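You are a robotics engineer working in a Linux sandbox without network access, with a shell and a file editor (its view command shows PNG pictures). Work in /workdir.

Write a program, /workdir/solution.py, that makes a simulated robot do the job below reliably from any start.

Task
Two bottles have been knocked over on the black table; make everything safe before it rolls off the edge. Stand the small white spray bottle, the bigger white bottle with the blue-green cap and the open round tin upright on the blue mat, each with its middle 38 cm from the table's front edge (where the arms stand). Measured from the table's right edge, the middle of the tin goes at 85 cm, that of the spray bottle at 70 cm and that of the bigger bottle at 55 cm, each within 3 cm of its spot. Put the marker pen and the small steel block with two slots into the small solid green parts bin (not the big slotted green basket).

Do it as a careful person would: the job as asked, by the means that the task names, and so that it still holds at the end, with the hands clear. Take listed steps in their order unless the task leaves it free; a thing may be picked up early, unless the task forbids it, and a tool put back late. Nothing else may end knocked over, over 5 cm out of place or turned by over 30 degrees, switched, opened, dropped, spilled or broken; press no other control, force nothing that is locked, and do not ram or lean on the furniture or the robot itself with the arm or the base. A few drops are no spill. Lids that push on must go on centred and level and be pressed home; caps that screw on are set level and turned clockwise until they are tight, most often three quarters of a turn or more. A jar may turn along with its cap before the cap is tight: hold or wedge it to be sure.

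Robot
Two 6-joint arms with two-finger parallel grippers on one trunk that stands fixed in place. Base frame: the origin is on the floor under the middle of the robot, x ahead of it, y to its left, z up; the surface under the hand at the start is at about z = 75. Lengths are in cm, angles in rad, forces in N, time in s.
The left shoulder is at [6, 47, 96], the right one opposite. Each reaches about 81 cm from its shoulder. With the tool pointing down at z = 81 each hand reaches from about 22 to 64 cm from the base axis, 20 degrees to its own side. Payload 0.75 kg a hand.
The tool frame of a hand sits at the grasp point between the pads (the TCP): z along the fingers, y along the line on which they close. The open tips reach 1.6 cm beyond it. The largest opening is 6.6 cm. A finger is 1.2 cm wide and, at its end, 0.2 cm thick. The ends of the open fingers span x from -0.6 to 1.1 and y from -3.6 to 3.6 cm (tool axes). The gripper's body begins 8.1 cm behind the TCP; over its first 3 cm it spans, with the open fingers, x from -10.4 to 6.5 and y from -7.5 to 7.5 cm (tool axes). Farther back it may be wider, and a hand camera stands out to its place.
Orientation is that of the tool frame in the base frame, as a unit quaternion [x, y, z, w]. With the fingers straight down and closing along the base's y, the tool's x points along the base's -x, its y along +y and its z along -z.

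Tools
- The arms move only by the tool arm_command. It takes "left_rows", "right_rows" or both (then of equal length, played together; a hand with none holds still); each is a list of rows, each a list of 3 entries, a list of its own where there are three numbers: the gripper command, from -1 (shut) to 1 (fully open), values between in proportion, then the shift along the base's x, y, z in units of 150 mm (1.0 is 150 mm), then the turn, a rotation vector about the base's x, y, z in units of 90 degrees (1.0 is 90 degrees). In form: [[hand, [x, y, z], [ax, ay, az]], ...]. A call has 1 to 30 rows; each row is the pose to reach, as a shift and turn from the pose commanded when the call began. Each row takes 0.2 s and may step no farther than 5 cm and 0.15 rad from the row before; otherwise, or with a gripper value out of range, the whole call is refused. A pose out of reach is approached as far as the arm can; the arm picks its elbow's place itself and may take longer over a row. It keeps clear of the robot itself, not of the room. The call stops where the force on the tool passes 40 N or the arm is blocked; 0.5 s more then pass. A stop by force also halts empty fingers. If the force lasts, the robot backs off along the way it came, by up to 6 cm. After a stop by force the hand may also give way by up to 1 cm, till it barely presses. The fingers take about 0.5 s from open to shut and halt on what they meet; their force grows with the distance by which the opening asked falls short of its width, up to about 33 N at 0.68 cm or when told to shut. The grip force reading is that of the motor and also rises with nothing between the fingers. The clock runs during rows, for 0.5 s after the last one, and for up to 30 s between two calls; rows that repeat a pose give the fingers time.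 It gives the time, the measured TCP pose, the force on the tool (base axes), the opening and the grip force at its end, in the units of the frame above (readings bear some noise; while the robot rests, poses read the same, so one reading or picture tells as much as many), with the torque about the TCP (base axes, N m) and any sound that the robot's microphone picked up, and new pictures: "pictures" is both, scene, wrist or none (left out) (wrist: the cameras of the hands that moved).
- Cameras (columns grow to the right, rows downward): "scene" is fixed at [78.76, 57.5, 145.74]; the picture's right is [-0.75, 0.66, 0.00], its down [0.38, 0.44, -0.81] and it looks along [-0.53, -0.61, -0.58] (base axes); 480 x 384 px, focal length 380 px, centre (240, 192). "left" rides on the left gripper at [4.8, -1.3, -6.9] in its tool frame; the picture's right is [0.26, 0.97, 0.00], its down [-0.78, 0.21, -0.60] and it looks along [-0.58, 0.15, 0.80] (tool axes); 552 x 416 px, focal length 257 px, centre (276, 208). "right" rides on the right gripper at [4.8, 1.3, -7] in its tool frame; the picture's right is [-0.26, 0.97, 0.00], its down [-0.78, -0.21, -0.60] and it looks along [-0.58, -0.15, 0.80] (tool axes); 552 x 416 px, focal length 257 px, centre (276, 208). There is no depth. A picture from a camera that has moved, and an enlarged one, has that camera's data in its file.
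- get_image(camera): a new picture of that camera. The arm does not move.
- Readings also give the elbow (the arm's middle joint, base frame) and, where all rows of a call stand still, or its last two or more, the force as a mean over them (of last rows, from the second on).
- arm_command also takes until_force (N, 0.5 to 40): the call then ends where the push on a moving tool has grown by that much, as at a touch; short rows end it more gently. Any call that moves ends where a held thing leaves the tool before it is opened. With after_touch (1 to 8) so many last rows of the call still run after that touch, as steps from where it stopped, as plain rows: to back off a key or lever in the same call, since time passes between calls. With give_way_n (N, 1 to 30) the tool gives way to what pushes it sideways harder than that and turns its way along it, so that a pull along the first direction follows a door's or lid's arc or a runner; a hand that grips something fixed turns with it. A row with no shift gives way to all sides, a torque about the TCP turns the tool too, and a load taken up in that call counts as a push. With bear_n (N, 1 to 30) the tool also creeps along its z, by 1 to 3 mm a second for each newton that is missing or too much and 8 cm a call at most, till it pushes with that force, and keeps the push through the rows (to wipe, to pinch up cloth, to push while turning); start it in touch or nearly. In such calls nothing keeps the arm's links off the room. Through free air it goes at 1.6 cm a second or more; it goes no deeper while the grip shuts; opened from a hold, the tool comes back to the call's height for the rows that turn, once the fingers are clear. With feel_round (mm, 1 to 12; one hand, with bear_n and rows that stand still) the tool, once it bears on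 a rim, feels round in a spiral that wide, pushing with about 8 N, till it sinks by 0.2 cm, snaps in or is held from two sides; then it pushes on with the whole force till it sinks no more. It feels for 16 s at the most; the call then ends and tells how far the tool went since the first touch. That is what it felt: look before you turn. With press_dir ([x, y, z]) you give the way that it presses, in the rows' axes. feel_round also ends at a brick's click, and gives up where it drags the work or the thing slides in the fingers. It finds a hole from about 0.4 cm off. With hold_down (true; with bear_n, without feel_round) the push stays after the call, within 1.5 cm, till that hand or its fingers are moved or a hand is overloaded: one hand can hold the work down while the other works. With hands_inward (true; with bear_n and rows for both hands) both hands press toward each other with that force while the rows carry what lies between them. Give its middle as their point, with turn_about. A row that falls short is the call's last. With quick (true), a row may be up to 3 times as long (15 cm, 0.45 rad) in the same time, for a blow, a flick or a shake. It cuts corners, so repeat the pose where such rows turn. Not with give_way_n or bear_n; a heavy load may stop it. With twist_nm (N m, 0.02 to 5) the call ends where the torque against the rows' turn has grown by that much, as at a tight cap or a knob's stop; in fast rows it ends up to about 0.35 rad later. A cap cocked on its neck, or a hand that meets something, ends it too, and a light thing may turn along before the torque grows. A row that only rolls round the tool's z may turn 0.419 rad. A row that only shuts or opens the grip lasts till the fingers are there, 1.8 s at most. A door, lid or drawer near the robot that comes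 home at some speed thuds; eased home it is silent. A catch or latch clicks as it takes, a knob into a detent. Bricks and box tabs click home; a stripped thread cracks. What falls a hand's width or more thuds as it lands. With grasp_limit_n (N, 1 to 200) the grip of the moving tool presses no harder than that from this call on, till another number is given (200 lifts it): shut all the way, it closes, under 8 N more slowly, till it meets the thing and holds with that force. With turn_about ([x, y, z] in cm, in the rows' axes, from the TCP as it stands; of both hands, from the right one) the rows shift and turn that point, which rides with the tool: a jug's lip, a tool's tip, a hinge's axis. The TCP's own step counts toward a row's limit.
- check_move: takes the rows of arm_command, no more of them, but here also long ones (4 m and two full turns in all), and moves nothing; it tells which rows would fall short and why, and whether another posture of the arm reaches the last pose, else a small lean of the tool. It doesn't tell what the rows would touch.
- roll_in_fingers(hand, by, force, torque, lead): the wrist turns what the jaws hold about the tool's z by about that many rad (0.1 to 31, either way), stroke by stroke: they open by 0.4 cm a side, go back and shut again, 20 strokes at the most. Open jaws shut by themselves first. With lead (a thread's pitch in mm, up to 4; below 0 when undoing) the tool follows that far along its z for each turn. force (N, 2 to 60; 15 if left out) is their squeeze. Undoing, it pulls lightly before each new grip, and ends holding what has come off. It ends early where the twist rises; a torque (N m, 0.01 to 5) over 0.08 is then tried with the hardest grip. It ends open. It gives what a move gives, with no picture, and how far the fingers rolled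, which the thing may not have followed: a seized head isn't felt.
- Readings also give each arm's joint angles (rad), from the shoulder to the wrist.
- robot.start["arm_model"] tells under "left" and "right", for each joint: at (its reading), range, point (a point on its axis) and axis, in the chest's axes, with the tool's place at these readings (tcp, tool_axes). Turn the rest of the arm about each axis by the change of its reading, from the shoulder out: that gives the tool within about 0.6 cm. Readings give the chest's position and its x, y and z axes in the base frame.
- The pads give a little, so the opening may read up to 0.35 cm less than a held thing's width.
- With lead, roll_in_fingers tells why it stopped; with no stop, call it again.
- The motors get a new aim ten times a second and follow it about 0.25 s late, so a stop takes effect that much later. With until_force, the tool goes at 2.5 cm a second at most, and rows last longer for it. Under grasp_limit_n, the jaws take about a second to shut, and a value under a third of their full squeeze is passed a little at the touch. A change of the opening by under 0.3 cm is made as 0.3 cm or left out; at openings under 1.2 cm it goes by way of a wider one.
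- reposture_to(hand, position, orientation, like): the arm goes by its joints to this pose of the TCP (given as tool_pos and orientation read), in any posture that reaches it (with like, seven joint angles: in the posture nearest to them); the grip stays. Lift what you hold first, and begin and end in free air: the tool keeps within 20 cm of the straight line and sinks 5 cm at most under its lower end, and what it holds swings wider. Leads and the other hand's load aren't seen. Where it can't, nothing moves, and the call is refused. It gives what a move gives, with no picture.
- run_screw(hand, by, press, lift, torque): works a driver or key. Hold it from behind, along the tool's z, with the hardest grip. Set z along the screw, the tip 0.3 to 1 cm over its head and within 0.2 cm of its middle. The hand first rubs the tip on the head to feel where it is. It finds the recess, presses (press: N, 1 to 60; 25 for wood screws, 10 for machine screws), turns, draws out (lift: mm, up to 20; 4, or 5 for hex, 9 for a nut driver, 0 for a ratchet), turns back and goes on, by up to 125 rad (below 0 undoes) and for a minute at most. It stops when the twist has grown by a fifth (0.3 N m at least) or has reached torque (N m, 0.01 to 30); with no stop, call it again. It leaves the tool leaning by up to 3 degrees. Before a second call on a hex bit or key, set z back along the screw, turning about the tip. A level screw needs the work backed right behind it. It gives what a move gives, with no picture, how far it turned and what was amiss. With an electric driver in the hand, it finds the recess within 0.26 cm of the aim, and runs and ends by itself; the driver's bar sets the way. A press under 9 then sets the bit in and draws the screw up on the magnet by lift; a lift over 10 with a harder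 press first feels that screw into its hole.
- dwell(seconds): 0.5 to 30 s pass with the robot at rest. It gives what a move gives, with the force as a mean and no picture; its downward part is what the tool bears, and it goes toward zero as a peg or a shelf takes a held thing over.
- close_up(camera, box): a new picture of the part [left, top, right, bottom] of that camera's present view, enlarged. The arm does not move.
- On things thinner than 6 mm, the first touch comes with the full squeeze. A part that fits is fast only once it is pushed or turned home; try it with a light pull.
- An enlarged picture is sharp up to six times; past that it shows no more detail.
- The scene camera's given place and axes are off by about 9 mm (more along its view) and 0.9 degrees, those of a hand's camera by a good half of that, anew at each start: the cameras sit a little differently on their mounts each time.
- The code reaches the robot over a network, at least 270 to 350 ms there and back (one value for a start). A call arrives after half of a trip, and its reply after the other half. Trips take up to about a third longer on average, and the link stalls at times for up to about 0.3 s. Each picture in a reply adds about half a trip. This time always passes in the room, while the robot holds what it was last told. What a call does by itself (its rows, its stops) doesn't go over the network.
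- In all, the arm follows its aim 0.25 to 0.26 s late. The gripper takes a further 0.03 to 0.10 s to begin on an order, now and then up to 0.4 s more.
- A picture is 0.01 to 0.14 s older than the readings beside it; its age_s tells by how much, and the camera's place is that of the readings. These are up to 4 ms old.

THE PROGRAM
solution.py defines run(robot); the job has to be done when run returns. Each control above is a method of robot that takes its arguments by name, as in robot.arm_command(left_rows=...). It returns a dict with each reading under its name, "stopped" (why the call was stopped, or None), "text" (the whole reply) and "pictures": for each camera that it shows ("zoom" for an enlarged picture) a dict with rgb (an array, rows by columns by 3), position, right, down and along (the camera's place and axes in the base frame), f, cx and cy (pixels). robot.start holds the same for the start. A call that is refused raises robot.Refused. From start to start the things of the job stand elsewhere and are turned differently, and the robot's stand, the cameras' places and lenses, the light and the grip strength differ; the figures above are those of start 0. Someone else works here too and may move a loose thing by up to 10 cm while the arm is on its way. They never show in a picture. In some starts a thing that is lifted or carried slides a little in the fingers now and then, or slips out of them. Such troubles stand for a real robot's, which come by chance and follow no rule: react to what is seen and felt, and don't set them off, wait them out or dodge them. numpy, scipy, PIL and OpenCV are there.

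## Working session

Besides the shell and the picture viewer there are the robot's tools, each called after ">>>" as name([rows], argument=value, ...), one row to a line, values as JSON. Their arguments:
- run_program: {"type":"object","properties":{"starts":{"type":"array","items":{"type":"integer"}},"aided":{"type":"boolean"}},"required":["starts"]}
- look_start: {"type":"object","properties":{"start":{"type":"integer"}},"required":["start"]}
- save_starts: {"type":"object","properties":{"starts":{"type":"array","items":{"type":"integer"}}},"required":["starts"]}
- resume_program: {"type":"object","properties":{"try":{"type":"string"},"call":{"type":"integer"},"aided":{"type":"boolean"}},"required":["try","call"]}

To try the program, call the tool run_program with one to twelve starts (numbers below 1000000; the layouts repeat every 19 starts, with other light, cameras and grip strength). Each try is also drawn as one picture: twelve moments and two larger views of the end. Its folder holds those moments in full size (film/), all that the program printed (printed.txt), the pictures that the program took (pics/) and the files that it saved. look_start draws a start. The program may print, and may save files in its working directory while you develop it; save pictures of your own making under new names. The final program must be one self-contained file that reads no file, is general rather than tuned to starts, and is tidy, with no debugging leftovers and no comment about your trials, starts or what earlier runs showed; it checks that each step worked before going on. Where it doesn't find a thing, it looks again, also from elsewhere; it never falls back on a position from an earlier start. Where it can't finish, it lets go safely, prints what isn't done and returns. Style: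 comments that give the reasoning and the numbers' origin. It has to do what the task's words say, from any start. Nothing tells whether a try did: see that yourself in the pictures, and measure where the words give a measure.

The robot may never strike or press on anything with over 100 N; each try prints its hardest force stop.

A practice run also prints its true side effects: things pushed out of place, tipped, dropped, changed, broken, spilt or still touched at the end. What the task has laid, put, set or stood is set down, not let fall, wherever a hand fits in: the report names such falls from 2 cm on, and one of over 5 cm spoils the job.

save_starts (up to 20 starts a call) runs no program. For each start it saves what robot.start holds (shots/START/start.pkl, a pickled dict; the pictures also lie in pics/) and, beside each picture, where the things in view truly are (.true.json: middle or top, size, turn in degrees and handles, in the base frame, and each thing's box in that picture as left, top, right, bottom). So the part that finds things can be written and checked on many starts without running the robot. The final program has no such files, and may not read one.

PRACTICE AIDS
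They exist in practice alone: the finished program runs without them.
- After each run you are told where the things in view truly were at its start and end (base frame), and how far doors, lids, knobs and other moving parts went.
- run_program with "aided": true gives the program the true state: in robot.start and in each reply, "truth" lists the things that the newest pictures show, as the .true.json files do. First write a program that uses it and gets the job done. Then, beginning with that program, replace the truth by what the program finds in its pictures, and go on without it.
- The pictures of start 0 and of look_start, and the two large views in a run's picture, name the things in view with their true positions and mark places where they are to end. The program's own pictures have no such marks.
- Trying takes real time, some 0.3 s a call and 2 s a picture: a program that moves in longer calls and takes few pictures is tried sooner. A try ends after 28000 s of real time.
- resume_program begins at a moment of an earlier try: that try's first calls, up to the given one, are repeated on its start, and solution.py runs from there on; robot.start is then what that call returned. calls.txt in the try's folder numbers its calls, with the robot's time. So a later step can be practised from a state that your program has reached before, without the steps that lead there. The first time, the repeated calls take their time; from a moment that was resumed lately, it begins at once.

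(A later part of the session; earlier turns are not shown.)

```bash
cd /workdir && ls && wc -l src/*.py && cat src/50_arm.py && cat src/60_plan.py
```

```text
build.py
dev.py
dev_ba.py
dev_ba2.py
dev_cal.py
dev_collect1.py
dev_common.py
dev_fing.py
dev_fing2.py
dev_geo.py
dev_geo2.py
dev_hooks.py
dev_kin.py
dev_sheet.py
dev_survey.py
pics
runs
shots
solution.py
src
src_old
start0
t1.py
t10.py
t11.py
t12.py
t13.py
t14.py
t15.py
t16.py
t17.py
t18.py
t19.py
t2.py
t20.py
t3.py
t4.py
t5.py
t6.py
t7.py
t8.py
t9.py
view
   89 src/00_head.py
   92 src/10_kin.py
   50 src/15_body.py
   91 src/20_view.py
  166 src/30_cal.py
  172 src/40_shapes.py
  200 src/45_fit.py
   86 src/47_table.py
  153 src/50_arm.py
  302 src/60_plan.py
  155 src/70_eyes.py
  304 src/80_job.py
 1860 total
# ------------------------------------------------------------------------------ moving the arms
class Rig:
    """The robot and its newest readings."""

    def __init__(self, robot):
        self.robot, self.joints, self.gaps = robot, {}, {}
        self._note(robot.start)

    def _note(self, reply):
        for hand in HANDS:
            if f"{hand}_joint angles" in reply:
                self.joints[hand] = np.array(reply[f"{hand}_joint angles"])[JOINTS]
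                self.gaps[hand] = reply[f"{hand}_finger_gap"]

    def call(self, control, **arguments):
        try:
            reply = getattr(self.robot, control)(**arguments)
        except self.robot.Refused as refusal:
            raise Mishap(f"{control} was refused: {refusal}") from refusal
        self._note(reply)
        return reply

    def views(self, reply):
        return [View(picture, "scene" if name == "zoom" else name, dict(self.joints), dict(self.gaps))
                for name, picture in reply["pictures"].items()]


class Arm:
    """Moves one arm along joint paths, commanding ahead of them by what sag and friction take."""

    ROW_TIME = 0.2

    def __init__(self, rig, hand, model):
        self.rig, self.hand, self.model = rig, hand, model
        self.goal = self.q  # where the joints are meant to be
        self.aim = None  # what they were last told; None if the robot has changed that by itself
        self.way = np.ones(6)  # each joint's last direction
        self.learnt = {1: np.zeros(6), -1: np.zeros(6)}  # additions to the lead, by direction
        self.opening = OPEN

    @property
    def q(self):
        return self.rig.joints[self.hand]

    @property
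    def gap(self):
        return self.rig.gaps[self.hand]

    @property
    def pose(self):
        return self.model.true_tool(self.q)

    def holds(self, shape):
        """Whether the shut fingers stand as far apart as this thing is wide; the pads give a little."""
        return max(shape.width - 0.7, 0.1) < self.gap < shape.width + 0.5

    def miss(self):
        """How far the TCP is from where it is meant to be."""
        return self.pose[:3, 3] - self.model.true_tool(self.goal)[:3, 3]

    def _lead(self, q):
        """Command less resting angle, as measured on this arm; the shoulder's grows with its load."""
        reach = self.model.reach(q)
        up = np.array([3, 6 - 0.22 * reach, 1, 3, 5, 5]) / 1000 + self.learnt[1]
        down = np.array([-3, -0.85 * reach, -15, -3, -5, -4]) / 1000 + self.learnt[-1]
        return np.where(self.way > 0, up, down)

    def _anchor(self):
        """Rows count from the last command, so make that known by commanding the present pose."""
        self.goal = self.q
        aim = self.goal + self._lead(self.goal)
        pose = self.model.tool(aim)
        self.rig.call("reposture_to", hand=self.hand, position=pose[:3, 3].tolist(),
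                      orientation=Rotation.from_matrix(pose[:3, :3]).as_quat().tolist(),
                      like=np.insert(aim, 2, 0).tolist())
        self.aim = aim

    def _play(self, aims, **options):
        """Send joint aims as rows; a stop ends in a Mishap."""
        for first in range(0, len(aims), 30):
            origin, batch = self.model.tool(self.aim), aims[first:first + 30]
            rows = [[2 * self.opening / OPEN - 1, ((pose[:3, 3] - origin[:3, 3]) / 15).tolist(),
                     (turn_between(origin, pose) / (np.pi / 2)).tolist()] for pose in self.model.tool(np.array(batch))]
            reply = self.rig.call("arm_command", **{f"{self.hand}_rows": rows}, **options)
            self.aim = batch[-1]
            if reply["stopped"]:
                self.aim = None
                kind = Dropped if "left the tool" in reply["stopped"] else Mishap
                raise kind(f"the {self.hand} arm stopped: {reply['stopped']}")

    def follow(self, path, speed):
        """Drive along a joint path, with no part of the hand much faster than `speed`."""
        if self.aim is None:
            self._anchor()
        path = np.vstack([self.goal, path])
        tools = self.model.tool(path)
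        turns = Rotation.from_matrix(tools[1:, :3, :3] @ np.swapaxes(tools[:-1, :3, :3], 1, 2)).magnitude()
        # Rows needed for each piece, by its length, its turn and its fastest joint.
        needs = np.maximum.reduce([length(np.diff(tools[:, :3, 3], axis=0)) / (speed * self.ROW_TIME),
                                   turns / min(0.12, 0.012 * speed), np.abs(np.diff(path, axis=0)).max(1) / 0.12])
        marks = np.append(0, np.cumsum(needs + 1e-9))
        stops = np.linspace(0, marks[-1], int(np.ceil(marks[-1])) + 1)[1:]
        aims, turned_at = [], self.goal
        for q in np.column_stack([np.interp(stops, marks, joint) for joint in path.T]):
            # A joint counts as reversed only once it has to go back by a noticeable angle.
            reverses = (q - turned_at) * self.way < -0.002
            self.way = np.where(reverses, -self.way, self.way)
            turned_at = np.where((q - turned_at) * self.way > 0, q, turned_at)
            aims.append(q + self._lead(q))
        self.goal = path[-1]
        self._play(self._in_rows(aims))

    def _in_rows(self, aims):
        """Halve the steps that a change of lead has made longer than a row may be."""
        rows = [self.aim]
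        for aim in aims:
            before, after = self.model.tool(rows[-1]), self.model.tool(aim)
            if length(after[:3, 3] - before[:3, 3]) > 4.8 or length(turn_between(before, after)) > 0.145:
                rows.append((rows[-1] + aim) / 2)
            rows.append(aim)
        return rows[1:]

    def straight(self, pose, speed=6.0):
        """Move the tool to a pose along a straight line."""
        start = self.model.true_tool(self.q if self.aim is None else self.goal)
        shares = np.linspace(0, 1, int(length(pose[:3, 3] - start[:3, 3])) + 2)[1:, None]
        turns = Rotation.from_rotvec(shares * turn_between(start, pose)).as_matrix()
        path = self.model.motors(frame(turns @ start[:3, :3], start[:3, 3] + shares * (pose - start)[:3, 3]))
        if self.model.room(path).min() < -0.15 or np.abs(np.diff(np.vstack([self.q, path]), axis=0)).max() > 0.6:
            raise Mishap(f"a straight move is out of the {self.hand} arm's range")
        self.follow(path, speed)

    def settle(self, tolerance=0.2, limit=1.5):
        """Take out what is left of the error; one beyond `limit` means that something is in the way."""
        for _ in range(3):
            if length(self.miss()) > limit:
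                raise Mishap(f"the {self.hand} hand is {length(self.miss()):.1f} cm off its way")
            if length(self.miss()) < tolerance:
                return
            error = self.goal - self.q
            for way in (1, -1):
                self.learnt[way] = np.clip(self.learnt[way] + 0.7 * error * (self.way == way), -0.02, 0.02)
            self.way = np.where(error * self.way * self.model.LEVERS < -0.2, -self.way, self.way)
            self._play(self._in_rows([self.goal + self._lead(self.goal)]))

    def grip(self, opening, force=200):
        """Set the fingers and give them time to get there."""
        if self.aim is None:
            self._anchor()
        self.opening = opening
        self._play([self.aim] * 2, grasp_limit_n=force)


# ----------------------------------------------------------------------------------- planning
BACK = 9.0  # the hand looks at a thing from this far back, and withdraws as far after letting go
PALM_POINTS = np.concatenate([skin(solid, 2.0) for solid in PALM])


@functools.lru_cache
def finger_points(gap):
    wedges, roots = fingers(gap)[::2], fingers(gap)[1::2]
    return np.concatenate([skin(solid, 0.9)[::2] for solid in wedges]
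                          + [solid.reshape(-1, 3) for solid in wedges + roots])


def backed(pose, by):
    """Tool poses drawn back along the fingers."""
    return shifted(pose, -by * pose[..., :3, 2])


def clearance(points, solids):
    """Least distance from the solids for each set of points (..., n, 3)."""
    least = np.full(points.shape[:-2], 99.0)
    low, high = points.min(-2), points.max(-2)
    for solid in solids:
        near = solid.distance((low + high) / 2) < length(high - low) / 2 + 3
        least[near] = np.minimum(least[near], solid.distance(points[near]).min(-1))
    return least


def over_table(points):
    return points[..., 2].min(-1) - TABLE_Z


def tightness(room, least, wanted):
    """A cost that starts where there is less room than wanted and bars less than the least."""
    return np.where(room < least, np.inf, 3 * np.clip((wanted - room) / (wanted - least), 0, 1) ** 2)


@dataclass
class Plan:
    hand: str
    grasp: np.ndarray  # the tool in the thing's frame
    opening: float
    pick: np.ndarray  # tool poses
    place: np.ndarray
    cost: float
    stopover: np.ndarray = None  # the thing's next pose, unless it goes straight to its goal


class Planner:
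    """Chooses hand, grasp and way so that nothing but the thing itself is touched."""

    PICK_LIFT = 3.5
    EASY, HARD = 4.0, 7.0  # costs up to which a move is taken at once, and from which room is made first

    def __init__(self, arms, things):
        self.arms, self.things = arms, things
        self.fixed = [solid_around(PLATE)]
        self.table = None
        self.shunned = []  # tool poses on the way to which the hand met something

    def obstacles(self, *but):
        """All that is in the way; what lies in the bin is not, as the next thing is laid on it."""
        known = [thing for thing in self.things.values()
                 if thing.pose is not None and not (thing.placed and thing.spot is None)]
        return self.fixed + [solid for thing in known if thing not in but for solid in thing.solids()]

    @staticmethod
    def place_lift(into_bin):
        return BIN.height + 2.0 if into_bin else 3.0

    @staticmethod
    def alike(shape, pose):
        """Poses in which a thing fills the same room; lying ones keep their x about downward."""
        if pose[2, 2] > 0.7:
            spins = np.arange(0, 360, 15 if shape.round else 180)
        else:
            spins = np.array([-20, -10, 0, 10, 20])
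        poses = pose @ frame(turn_z(np.radians(spins)), np.zeros(3))
        return poses, 0.04 * np.abs(spins) * (pose[2, 2] <= 0.7)

    def goals(self, thing):
        """The poses that would complete a thing's task."""
        shape = thing.shape
        if thing.spot is not None:
            return [shape.resting("upright", *thing.spot)]
        # Only lengthwise does the pen fit in, and only crosswise does the hand fit round the block.
        bin_ = self.things[BIN].pose
        yaw = np.arctan2(bin_[1, 0], bin_[0, 0])
        if shape is PEN:
            layouts = [(0.0, along, turn) for along in (-0.4,) for turn in (-np.pi / 2, np.pi / 2)]
        else:
            layouts = [(0.0, along, 0.0) for along in (-1.2, -0.4, 0.4)]
        return [shifted(shape.resting(shape.stances[0], *carry(bin_, np.array([[x, y, 0]]))[0, :2], yaw + turn),
                        BIN_FLOOR * UP) for x, y, turn in layouts]

    def pose_costs(self, model, poses, gap, lift, solids, own):
        """Joint angles and cost of tool poses at a thing that rests on the table or in the bin."""
        stations = np.stack([poses, backed(poses, BACK), shifted(poses, lift * UP)])
        q = model.motors(stations)
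        # A large swing of a wrist joint on so short a way means passing a straight wrist.
        cost = tightness(model.room(q).min(0), 0.03, 0.25) + tightness(-np.abs(q - q[0]).max((0, 2)), -1.0, -0.5)
        fit = np.isfinite(cost)
        if fit.any():
            stations = stations[:, fit]
            tips, palm = carry(stations[0], finger_points(gap)), carry(stations, PALM_POINTS)
            elbow, wrist, _, _ = model.chain(q[0, fit])
            forearm = clearance(np.linspace(elbow, wrist, 8, axis=1), solids) - LINK_RADIUS
            cost[fit] += (tightness(over_table(tips), 0.1, 0.2) + tightness(clearance(tips, solids), 0.15, 0.9)
                          + tightness(np.minimum(over_table(palm[0]), forearm), 0.8, 2.0)
                          + tightness(clearance(palm, solids).min(0), 0.6, 2.0)
                          + tightness(clearance(palm[0], own), 0.7, 1.6))
        return q[0], cost

    def pick_costs(self, model, thing, pose, grasps, solids):
        """Tool poses, joint angles, opening and cost for each way to come at the thing and each grasp."""
        shape = thing.shape
        turns, extra = self.alike(shape, pose)
        picks = turns[:, None] @ grasps
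        own = Thing(shape, pose).solids()
        # A centimetre of play on each side is the rule, and half of it will do in a tight place.
        openings = np.minimum(shape.width + np.array([2.2, 1.1]), OPEN)
        q, costs = zip(*[self.pose_costs(model, picks.reshape(-1, 4, 4), opening, self.PICK_LIFT, solids, own)
                         for opening in openings])
        costs = (np.array(costs) + [[0.0], [1.5]]).reshape(2, *picks.shape[:2]) + extra[:, None]
        for failed in self.shunned:
            costs += 3.0 * (length(carry(picks, PALM_POINTS[::40]) - carry(failed, PALM_POINTS[::40])).max(-1) < 6)
        return picks, q[0].reshape(*picks.shape[:2], 6), openings[costs.argmin(0)], costs.min(0)

    def place_costs(self, model, thing, targets, grasps, solids, into_bin):
        """Tool poses, joint angles and cost for each target pose and each grasp."""
        shape, found = thing.shape, []
        for target in targets:
            turns, extra = self.alike(shape, target)
            places = turns[:, None] @ grasps
            q, cost = self.pose_costs(model, places.reshape(-1, 4, 4), self.release_gap(shape, into_bin),
                                      self.place_lift(into_bin), solids, Thing(shape, target).solids())
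            raised = carry(shifted(target, np.outer([1, 3, 5], UP)), shape.points)
            cost = cost.reshape(places.shape[:2]) + extra[:, None] + tightness(clearance(raised, solids).min(), 0.2, 1.0)
            found.append((places, q.reshape(*cost.shape, 6), cost))
        return [np.concatenate(each) for each in zip(*found)]

    @staticmethod
    def release_gap(shape, into_bin):
        return min(shape.width + (0.8 if into_bin else 2.2), OPEN)

    def direct(self, thing, pose, targets, into_bin, hands=HANDS, ignore=()):
        """The best single move of a thing from this pose to one of the targets, or None."""
        solids, plans = self.obstacles(thing, *ignore), []
        for hand in hands:
            model = self.arms[hand].model
            grasps, grasp_cost = thing.shape.grasps
            picks, pick_q, openings, pick_cost = self.pick_costs(model, thing, pose, grasps, solids)
            usable = np.flatnonzero(np.isfinite(pick_cost).any(0))
            if not len(usable):
                continue
            places, place_q, place_cost = self.place_costs(model, thing, targets, grasps[usable], solids, into_bin)
            swing = np.abs(pick_q[:, None, usable] - place_q).sum(-1)
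            total = (pick_cost + grasp_cost)[:, None, usable] + place_cost + 0.25 * swing
            a, b, g = np.unravel_index(total.argmin(), total.shape)
            if np.isfinite(total[a, b, g]):
                plans.append(Plan(hand, grasps[usable[g]], openings[a, usable[g]], picks[a, usable[g]],
                                  places[b, g], total[a, b, g]))
        return min(plans, key=lambda plan: plan.cost, default=None)

    def onward(self, arm, thing, grasp, wish):
        """Where to set down a held thing: as wished (None for its goal), else at any free place."""
        choices = [([wish], False)] if wish is not None else []
        if wish is None and (thing.spot is not None or self.things[BIN].pose is not None):
            choices = [(self.goals(thing), thing.spot is None)]
        for targets, into_bin in itertools.chain(choices, (([pose], False) for pose in self.stopovers(thing))):
            places, q, cost = self.place_costs(arm.model, thing, targets, grasp[None], self.obstacles(thing), into_bin)
            best = (cost + 0.5 * np.abs(q - arm.q).sum(-1)).argmin()
            if np.isfinite(cost[best, 0]):
                return places[best, 0], into_bin
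        raise Mishap(f"there is no place to set the {thing.shape.name} down")

    def free_spots(self, thing, keep_off=()):
        """Places to put a thing down for a while, the roomiest within both hands' reach first."""
        # They keep 8 cm from the front edge and the plate, and off the right end, where the scale lies.
        spots = np.array([(x, y, TABLE_Z + 3) for x in np.arange(max(self.table.front + 8, 26), 50, 3)
                          for y in np.arange(self.table.right + 24, self.table.left - 12, 3)])
        room = np.min([solid.distance(spots) for solid in self.obstacles(thing)], 0)
        for other in [each.spot for each in self.things.values() if each.spot is not None] + list(keep_off):
            room = np.minimum(room, length(spots[:, :2] - other) - 5)
        reach = np.max([length(spots[:, :2] - arm.model.shoulder[:2]) for arm in self.arms.values()], 0)
        cost = tightness(room, 5.0, 11.0) + 0.2 * np.maximum(reach - 52, 0) + 0.01 * length(spots - thing.pose[:3, 3])
        chosen = []
        for index in np.argsort(cost)[:np.isfinite(cost).sum()]:
            if all(length(spots[index, :2] - other) > 5 for other in chosen):
                chosen.append(spots[index, :2])
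        return chosen[:6]

    def stopovers(self, thing, keep_off=()):
        """Poses for a thing on those places."""
        shape = thing.shape
        for spot, stance in itertools.product(self.free_spots(thing, keep_off), shape.stances):
            for quarter in range(1 if shape.round and stance == "upright" else 4):
                yield shape.resting(stance, *spot, quarter * np.pi / 2)

    def staged(self, thing, keep_off=(), ignore=()):
        """A move to a free place from which one more move reaches the goal, or None."""
        goals, best = self.goals(thing), None
        for stopover in self.stopovers(thing, keep_off):
            first = self.direct(thing, thing.pose, [stopover], False, ignore=ignore)
            second = first and self.direct(thing, stopover, goals, thing.spot is None, ignore=ignore)
            if second and (best is None or first.cost + second.cost < best.cost):
                best = replace(first, cost=first.cost + second.cost, stopover=stopover)
            if best and best.cost < self.EASY:
                break
        return best

    def to_goal(self, thing, ignore=()):
        """The next move of a thing toward its goal, or None."""
        plan = self.direct(thing, thing.pose, self.goals(thing), thing.spot is None, ignore=ignore)
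        if plan is None or plan.cost > self.EASY:
            detour = self.staged(thing, ignore=ignore)
            if detour and (plan is None or detour.cost + 1.5 < plan.cost):
                return detour
        return plan

    def next_move(self, thing):
        """The thing to move now and how: this one, or another that has to go first; or None."""
        ends = [thing.pose[:2, 3], self.goals(thing)[0][:2, 3]]
        others = [other for other in self.things.values() if other is not thing and other.shape is not BIN
                  and other.pose is not None and length(other.pose[:2, 3] - ends).min() < 18]
        plan = self.to_goal(thing)
        for other in sorted(others, key=lambda other: other.placed):
            if self._blocks(other, thing, plan) or self._would_trap(thing, other):
                # The pen and the block keep their turn, so they are only put aside.
                aside = other.spot is None or other.placed
                away = self.staged(other, keep_off=ends) if aside else self.to_goal(other)
                if away:
                    return other, away
        return plan and (thing, plan)

    def _blocks(self, other, thing, plan):
        """Whether a thing would be much easier to move with the other one out of the way."""
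        if plan and (plan.cost < self.HARD or other.placed) or other.placed and other.spot is None:
            return False
        eased = self.to_goal(thing, ignore=[other])
        return bool(eased) and (plan is None or eased.cost + 3 < plan.cost)

    def _would_trap(self, thing, other):
        """Whether the thing, once on its spot, would stand in the way of fetching the other one."""
        if thing.spot is None or other.placed or other.spot is not None or length(other.pose[:2, 3] - thing.spot) > 18:
            return False
        now, thing.pose = thing.pose, self.goals(thing)[0]
        trapped = self._blocks(thing, other, self.to_goal(other))
        thing.pose = now
        return trapped

    @staticmethod
    def viewpoints(arm, point):
        """Postures from which the hand's camera looks at a point from different sides, the nearest first."""
        grid = np.array(list(itertools.product(range(0, 360, 30), (0, 15, 30))))
        outward = np.arctan2(*(point - arm.model.shoulder)[1::-1])
        attitudes = tool_attitude(outward, np.radians(grid[:, 1]), np.radians(grid[:, 0]))
        # The point then lies 25 cm ahead of the TCP, in the part of the picture that the fingers leave free.
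        poses = frame(attitudes, np.append(point[:2], TABLE_Z + 2) - attitudes @ [-5.0, 0, 25.0])
        q = arm.model.motors(poses)
        fit = (arm.model.room(q) > 0.1) & (poses[:, 2, 3] > TABLE_Z + 21)
        q, eyes = q[fit], carry(poses[fit], np.array([[4.8, 0, -7.0]]))[:, 0]
        chosen = []
        for index in np.argsort(np.abs(q - arm.q).sum(1)):
            if all(length(eyes[index] - eyes[other]) > 10 for other in chosen):
                chosen.append(index)
        return q[chosen]

    def route(self, model, start, end, gap, held=None, load=None):
        """The lowest way between two postures that clears everything; `load` is in the tool's frame."""
        solids = self.obstacles(held)
        body = np.concatenate([finger_points(gap), PALM_POINTS] + ([] if load is None else [load]))
        heights = over_table(carry(model.true_tool(np.array([start, end])), body))
        tried = []
        # While a thing's place is unknown, the way has to pass over the tallest of them.
        unknown = [thing for thing in self.things.values() if thing.pose is None and thing is not held]
        levels = ([] if unknown else [0, 6, 9, 11.5, 15]) + [20, 25, 32]
        for level, roll_span in itertools.product(levels, ((0, 1), (0.5, 1), (0, 0.5))):
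            # Leaning the shoulder back lifts the hand in any posture.
            first, last = [q - [0, max(level - height, 0) / model.reach(q), 0, 0, 0, 0]
                           for q, height in zip((start, end), heights)]
            legs = [np.linspace(a, b, int(np.abs(b - a) @ model.LEVERS / 2) + 2)
                    for a, b in ((start, first), (first, last), (last, end))]
            # The bracket sticks out far, so it may help to roll the hand early or late.
            legs[1][:, 5] = np.interp(np.linspace(0, 1, len(legs[1])), roll_span, (start[5], end[5]))
            path = np.concatenate(legs)
            elbow, wrist, tool, _ = model.chain(path + model.slack(path))
            points = carry(tool, body)
            room = np.minimum.reduce([clearance(points, solids), over_table(points),
                                      clearance(np.linspace(elbow, wrist, 8, axis=1), solids) - LINK_RADIUS])
            # The arm lags and cuts corners, so it keeps 2.5 cm away, except where it starts and ends.
            gone = np.append(0, np.cumsum(np.abs(np.diff(path, axis=0)) @ model.LEVERS))
            needed = np.minimum.reduce([room[0] + 0.05 * gone, room[-1] + 0.05 * (gone[-1] - gone),
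                                        np.full(len(path), 2.7)]) - 0.2
            if (room >= needed).all():
                return path
            tried.append(((room - needed).min(), room.min() - min(room[0], room[-1], 0.8), path))
        _, spare, path = max(tried, key=lambda each: each[0])
        if spare < -0.3:
            raise Mishap("there is no free way for the arm")
        return path
```

```bash
cd /workdir && cat src/80_job.py && cat dev_hooks.py
```

```text
# ------------------------------------------------------------------------------------ the job
FROM_FRONT = 38.0
FROM_RIGHT = {SPRAY: 70.0, REFILL: 55.0, TIN: 85.0}
ORDER = (SPRAY, REFILL, TIN, PEN, BLOCK)
# Poses of the right hand for looking over the table: x, y, z, heading, tilt and roll in degrees.
# They work every joint, which the calibration needs. The first is also where an idle arm waits.
SURVEY = [(26, -62, 108, 0, -12, 0), (22, -24, 110, 10, -6, 0), (24, -6, 110, 20, 0, 0),
          (42, -8, 108, 45, 20, 135), (50, -8, 102, 75, 45, 110), (44, -46, 108, 0, 10, 160),
          (50, -25, 102, -10, 45, -110), (40, -30, 112, 25, 10, -70)]
SURVEY_SHIFTS = np.array([(0, 0, 0), (-2, -5, 3), (3, -2, -2)])  # each further tour looks from elsewhere


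class Job:
    def __init__(self, robot):
        self.rig = Rig(robot)
        self.calibration = Calibration(robot.start)
        self.arms = {hand: Arm(self.rig, hand, self.calibration.arms[hand]) for hand in HANDS}
        self.things = {shape: Thing(shape) for shape in ORDER + (BIN,)}
        self.planner = Planner(self.arms, self.things)
        self.eyes = Eyes(self.rig, self.calibration, self.planner)
        self.active = self.arms["left"]  # the arm that has to be parked before the other one moves
        self.held = self.grasp = None  # the thing in its fingers, and the tool's pose in that thing's frame
        self.tours = 0

    def run(self):
        # Five moves do the job; the rest is for detours and for trying again.
        for _ in range(30):
            try:
                if not self.step():
                    break
            except Mishap as mishap:
                print(f"Trouble: {mishap}.")
                self.recover(mishap)
        self.finish()

    def step(self):
        """Do the next thing that is needed; False once there is none."""
        if self.planner.table is None:
            return self.survey()
        self.eyes.watch()
        for thing in self.things.values():
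            while thing.pose is None and thing.searches < 3:
                self.locate(thing)
        for shape in ORDER:
            thing = self.things[shape]
            has_goal = thing.spot is not None or self.things[BIN].pose is not None
            if thing.pose is not None and not thing.placed and thing.tries < 6 and has_goal:
                move = self.planner.next_move(thing)
                if move:
                    thing.tries += 1
                    self.move(*move)
                    return True
        # The last look is taken with the hands out of the way.
        parking = self.active is not None
        self.park()
        return parking

    def finish(self):
        try:
            if self.held:
                self.let_go()
            self.park()
        except Mishap as mishap:
            print(f"The hand could not be parked: {mishap}.")
        undone = [self.things[shape] for shape in ORDER if not self.things[shape].placed]
        for thing in undone:
            print(f"Not done: the {thing.shape.name} " + ("was not found." if thing.pose is None else "is not in its place."))
        if not undone:
            print("All five things are in their places.")

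    # ---- getting about
    @staticmethod
    def survey_posture(arm, index, shift=0):
        mirror, pose = MIRROR[arm.hand], np.array(SURVEY[index], float)
        attitude = tool_attitude(*np.radians(pose[3:]) * [mirror, 1, mirror])
        return arm.model.motors(frame(attitude, (pose[:3] + shift) * [1, mirror, 1]))

    def travel(self, arm, posture):
        if self.active is not arm:
            self.park()
        self.active = arm
        load = self.held and carry(np.linalg.inv(self.grasp), self.held.shape.points)
        path = self.planner.route(arm.model, arm.q, posture, max(arm.gap, arm.opening), self.held, load)
        arm.follow(path, 12.0 if self.held else 18.0)

    def park(self):
        if self.active:
            self.travel(self.active, self.survey_posture(self.active, 0))
            self.active = None

    # ---- finding the things
    def look_from(self, arm, postures):
        views = []
        for posture in postures:
            self.travel(arm, posture)
            if arm.opening < OPEN:
                arm.grip(OPEN)
            views.append(self.eyes.wrist(arm.hand))
        return views

    def tour(self):
        """Pictures of the whole table from both hands and from the fixed camera."""
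        shift, views = SURVEY_SHIFTS[self.tours % len(SURVEY_SHIFTS)], []
        self.tours += 1
        for arm in (self.arms["right"], self.arms["left"]):
            views += self.look_from(arm, [self.survey_posture(arm, index, shift) for index in range(len(SURVEY))])
        self.park()
        return views + [self.eyes.scene(np.array([40, y, TABLE_Z + 3]), 62) for y in (-36, 0, 36)]

    def survey(self):
        """Calibrate, measure the table and find the things; False if it is no use trying again."""
        views = (self.rig.views(self.rig.robot.start) if self.tours == 0 else []) + self.tour()
        table = self.planner.table = measure_table(views) if self.calibration.fit(views) else None
        if table is None:
            print("The pictures did not give the table's edges.")
            return self.tours < len(SURVEY_SHIFTS)
        for shape, distance in FROM_RIGHT.items():
            self.things[shape].spot = table.spot(FROM_FRONT, distance)
        self.eyes.find(list(self.things.values()), views)
        self.planner.fixed += find_clutter(views, table, self.things[BIN].pose)
        return True

    def locate(self, thing):
        """Look for a lost thing: from above the place where it was, and failing that all over the table."""
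        thing.searches += 1
        if thing.hint is None or thing.searches > 1:
            self.eyes.find([each for each in self.things.values() if each.pose is None], self.tour())
            return
        arms = sorted(self.arms.values(), key=lambda arm: length(arm.model.shoulder - thing.hint) - 15 * (arm is self.active))
        views = []
        for posture in self.planner.viewpoints(arms[0], thing.hint)[:3]:
            views += self.look_from(arms[0], [posture]) + [self.eyes.scene(thing.hint, 50)]
            if len(views) > 2 and thing.pose is None:
                self.eyes.find([thing], views, 22.0)
            if thing.pose is not None:
                return

    # ---- one move
    def move(self, thing, plan):
        arm = self.arms[plan.hand]
        if self.approach(arm, thing, plan):
            self.take(arm, thing)
            self.deliver(arm, thing, plan.stopover, plan.place)

    def approach(self, arm, thing, plan):
        """Bring the open fingers round a thing, looking at each stage; False if something has moved."""
        planned = thing.pose
        self.travel(arm, arm.model.motors(backed(plan.pick, BACK)))
        arm.grip(plan.opening)
        try:
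            for stage, back in enumerate((BACK, 6.0, 3.0, 0.0)):
                if stage:
                    arm.straight(backed(thing.pose @ np.linalg.inv(planned) @ plan.pick, back))
                arm.settle()
                view = self.eyes.wrist(arm.hand)
                there = self.eyes.check(thing, view, refine=True) and (stage > 0 or self.eyes.check_all(view, but=thing))
                # The plan's clearances allow for a correction of about a centimetre.
                if not there or length(thing.pose[:3, 3] - planned[:3, 3]) > 1.2:
                    arm.straight(backed(arm.pose, BACK - back))
                    return False
        except Mishap:
            self.planner.shunned.append(plan.pick)
            thing.lose()
            raise
        return True

    def take(self, arm, thing):
        """Shut the fingers on a thing and lift it."""
        # The fingers centre the thing between them as they shut.
        self.grasp = np.linalg.inv(thing.pose) @ arm.pose
        across = self.grasp[:3, 1] @ self.grasp[:3, 3] * (thing.shape is not TIN)
        self.grasp = shifted(self.grasp, -across * self.grasp[:3, 1])
        self.held, thing.placed = thing, False
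        arm.grip(0.0)
        self.check_hold(arm)
        arm.straight(shifted(arm.pose, Planner.PICK_LIFT * UP))
        self.check_hold(arm)

    def check_hold(self, arm):
        """Make sure by the fingers' gap that the thing is still held, and move its pose along."""
        if not arm.holds(self.held.shape):
            raise Dropped(f"the fingers are {arm.gap:.1f} cm apart, which does not fit the {self.held.shape.name}")
        self.held.pose = arm.pose @ np.linalg.inv(self.grasp)

    def deliver(self, arm, thing, wish, place=None):
        """Take the held thing to the pose wished (None for its goal), set it down and look at it."""
        shape, bin_ = thing.shape, self.things[BIN]
        into_bin = wish is None and thing.spot is None
        for _ in range(4):
            if place is None:
                place, into_bin = self.planner.onward(arm, thing, self.grasp, wish)
            above = shifted(place, Planner.place_lift(into_bin) * UP)
            self.travel(arm, arm.model.motors(above))
            arm.settle()
            self.check_hold(arm)
            views = [self.eyes.wrist(arm.hand), self.eyes.scene(place[:3, 3], 45)]
            thing.pose = self.eyes.in_hand(arm, thing, views)
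            self.grasp = np.linalg.inv(thing.pose) @ arm.pose
            if into_bin:
                self.eyes.check(bin_, views[0], refine=True)
            if not self.eyes.check_all(views[1], but=thing) or bin_.pose is None:
                self.eyes.find([each for each in self.things.values() if each.pose is None], views, 15.0)
            # What the pictures showed gives a better place; a small correction is made on the way down.
            first = place
            place, into_bin = self.planner.onward(arm, thing, self.grasp, wish)
            if length(place[:3, 3] - first[:3, 3]) < 1.5 and length(turn_between(first, place)) < 0.15:
                break
        else:
            raise Mishap(f"the {shape.name} keeps shifting")
        self.lower(arm, place, into_bin)
        arm.grip(Planner.release_gap(shape, into_bin))
        self.held = None
        arm.straight(backed(arm.pose, BACK))
        self.inspect(arm, thing, into_bin)

    def lower(self, arm, place, into_bin):
        """Go down in steps till the hand lags: the thing then rests."""
        arm.straight(shifted(place, Planner.place_lift(into_bin) * UP))
        if into_bin:
            # Just inside the rim, make sure that the way is free and the bin still there.
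            arm.straight(shifted(place, (BIN.height - 2) * UP))
            arm.settle(0.3, 1.0)
            if not self.eyes.check(self.things[BIN], self.eyes.wrist(arm.hand)):
                raise Mishap("the bin has been moved")
        # The block may meet the pen, 1.8 cm above the bin's floor.
        doubt = 3.0 if into_bin and self.held.shape is BLOCK else 1.2
        arm.straight(shifted(place, doubt * UP))
        free = arm.miss()[2]
        if free > 0.9:
            raise Mishap(f"the {self.held.shape.name} met something on its way down")
        # The arm is the softer the farther it reaches; one step gives a few newtons at any reach.
        step = 0.009 * arm.model.reach(arm.q)
        for height in np.arange(doubt - step, -2.5, -step):
            arm.straight(shifted(place, height * UP))
            self.check_hold(arm)
            if arm.miss()[2] - free > 0.9 * step:
                arm.straight(shifted(place, (height + 0.7 * step) * UP))
                return
        raise Mishap(f"the {self.held.shape.name} met no support")

    def inspect(self, arm, thing, into_bin):
        """See how a thing has come to rest; if that does not show, it is lost and will be looked for."""
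        view, released = self.eyes.wrist(arm.hand), thing.pose
        if into_bin:
            thing.lose()
            self.eyes.find_in_bin(thing, [view], Eyes.SURE)
            return
        heading = released[:3, 2 if thing.stance() == "lying" else 0]
        thing.pose = thing.shape.resting(thing.stance(), *released[:2, 3], np.arctan2(heading[1], heading[0]))
        if self.eyes.check(thing, view, refine=True):
            self.eyes.note(thing, thing.pose)

    # ---- when something goes wrong
    def recover(self, mishap):
        """Come back to empty fingers in free air."""
        arm, thing = self.active, self.held
        try:
            if thing and not isinstance(mishap, Dropped) and arm.holds(thing.shape):
                self.put_aside(arm, thing)
            elif thing:
                self.release(arm)
            elif arm and arm.pose[2, 3] < TABLE_Z + 20:
                arm.straight(backed(arm.pose, BACK))
        except Mishap as further:
            print(f"More trouble: {further}.")
            if self.held:
                self.finish_holding(further)

    def put_aside(self, arm, thing):
        """Lift the held thing clear of what it met and set it down at a free place."""
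        in_bin = self.eyes.in_bin(arm.pose[:3, 3])
        arm.straight(shifted(arm.pose, Planner.place_lift(in_bin) * UP))
        self.check_hold(arm)
        self.deliver(arm, thing, next(self.planner.stopovers(thing), None))

    def finish_holding(self, mishap):
        try:
            if isinstance(mishap, Dropped):
                self.release(self.active)
            else:
                self.let_go()
        except Mishap as further:
            print(f"The hand is stuck: {further}.")

    def let_go(self):
        """As a last resort, lower the held thing right where it is till it rests, and let go."""
        arm = self.active
        start = arm.pose
        for depth in np.arange(0.5, start[2, 3] - TABLE_Z, 0.5):
            arm.straight(shifted(start, -depth * UP))
            if arm.miss()[2] > 0.8:
                break
        self.release(arm)

    def release(self, arm):
        """Open the fingers and withdraw; the thing may have fallen or rolled, so it has to be looked for."""
        thing, self.held = self.held, None
        thing.lose(arm.pose[:3, 3])
        arm.grip(Planner.release_gap(thing.shape, self.eyes.in_bin(arm.pose[:3, 3])))
        arm.straight(backed(arm.pose, BACK))


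def run(robot):
    Job(robot).run()

# ======================================================================= development hooks
import pickle as _pickle, time as _time, traceback as _tb, inspect as _inspect
_LOG=[]; _OUT=open('dbg.txt','w'); _JOB=[None]; _CLOCK=[0]
np.set_printoptions(precision=2,suppress=True,linewidth=220)
def dbg(*a): _print(f'{_CLOCK[0]:6.1f}',*a,file=_OUT,flush=True)
_call=Rig.call
def _c(self,control,**k):
    r=_call(self,control,**k); _CLOCK[0]=r.get('clock',_CLOCK[0]); j=_JOB[0]
    if r.get('stopped'): dbg('STOPPED',r['stopped'])
    if 'thud' in r.get('text','') or 'sound' in r: dbg('SOUND',r.get('sound'),[l for l in r['text'].splitlines() if 'thud' in l])
    e={a:b for a,b in r.items() if a!='text'}; tag=control
    if r.get('pictures'):
        names=[f.function for f in _inspect.stack(0)]
        tag=('zoom' if control=='close_up' else 'survey') if 'survey' in names else next(n for n in names if n in('check','watch','locate','approach','deliver','lower','inspect'))
        e['belief']={sh.name:(t.pose,t.placed) for sh,t in j.things.items()}; e['held']=j.held and j.held.shape.name; e['grasp']=j.grasp; e['current']=getattr(j,'current',None)
        dbg('  PIC',sum(len(x.get('pictures',())) for _,x in _LOG),tag,list(r['pictures']))
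    _LOG.append((tag,e)); return r
Rig.call=_c
_play=Arm._play
def _p(self,aims,**k):
    try: _play(self,aims,**k)
    finally:
        r=_LOG[-1][1]
        dbg('     ',self.hand[0],len(aims),'at',self.pose[:3,3],'miss',self.miss(),'gap',self.gap,'F',r.get(self.hand+'_force'))
Arm._play=_p
_move=Job.move
def _m(self,thing,plan):
    self.current=thing.shape.name
    dbg('MOVE',thing.shape.name,thing.pose[:3,3],thing.stance(),plan.hand,'cost %.1f t%.0f open %.1f'%(plan.cost,np.degrees(np.arccos(-plan.grasp[2,2])),plan.opening),'stop',None if plan.stopover is None else plan.stopover[:3,3]); _move(self,thing,plan)
Job.move=_m
_lower=Job.lower
def _l(self,arm,place,*a):
    dbg('LOWER'); r=_lower(self,arm,place,*a); dbg('TOUCH at',(arm.pose-place)[:3,3]); return r
Job.lower=_l
_bf=Eyes._best_fit
def _b(self,thing,pose,others,views,**k):
    f=_bf(self,thing,pose,others,views,**k)
    if f.seen: dbg('    fit','HAND' if k else '',thing.shape.name,views[0].camera,'%.2f/%d'%(f.score,f.seen),(f.pose-pose)[:3,3],'%.0f deg'%np.degrees(length(turn_between(pose,f.pose))))
    return f
Eyes._best_fit=_b
_search=search
def search(shape,views,*a):
    F=_search(shape,views,*a); dbg('    search',shape.name,len(views),*['%.2f/%d%s'%(f.score,f.seen,np.round(f.pose[:3,3],1)) for i,f in enumerate(F) if all(length((f.pose-g.pose)[:3,3])>1 for g in F[:i])][:3]); return F
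_note=Eyes.note
def _n(self,thing,pose): _note(self,thing,pose); dbg('NOTE',thing.shape.name,pose[:3,3],thing.stance(),'placed',thing.placed,thing.spot)
Eyes.note=_n
_print=print
def print(*a,**k): _print(*a,**k); dbg('PRINT',*a)
def run(robot):
    _LOG.append(('start',robot.start)); _JOB[0]=j=Job(robot); t=_time.process_time()
    try: j.run()
    except Exception: dbg(_tb.format_exc()); raise
    finally:
        dbg('END cpu',_time.process_time()-t); _pickle.dump(_LOG,open('log.pkl','wb')); _pickle.dump(j.calibration.values,open('values.pkl','wb'))
```

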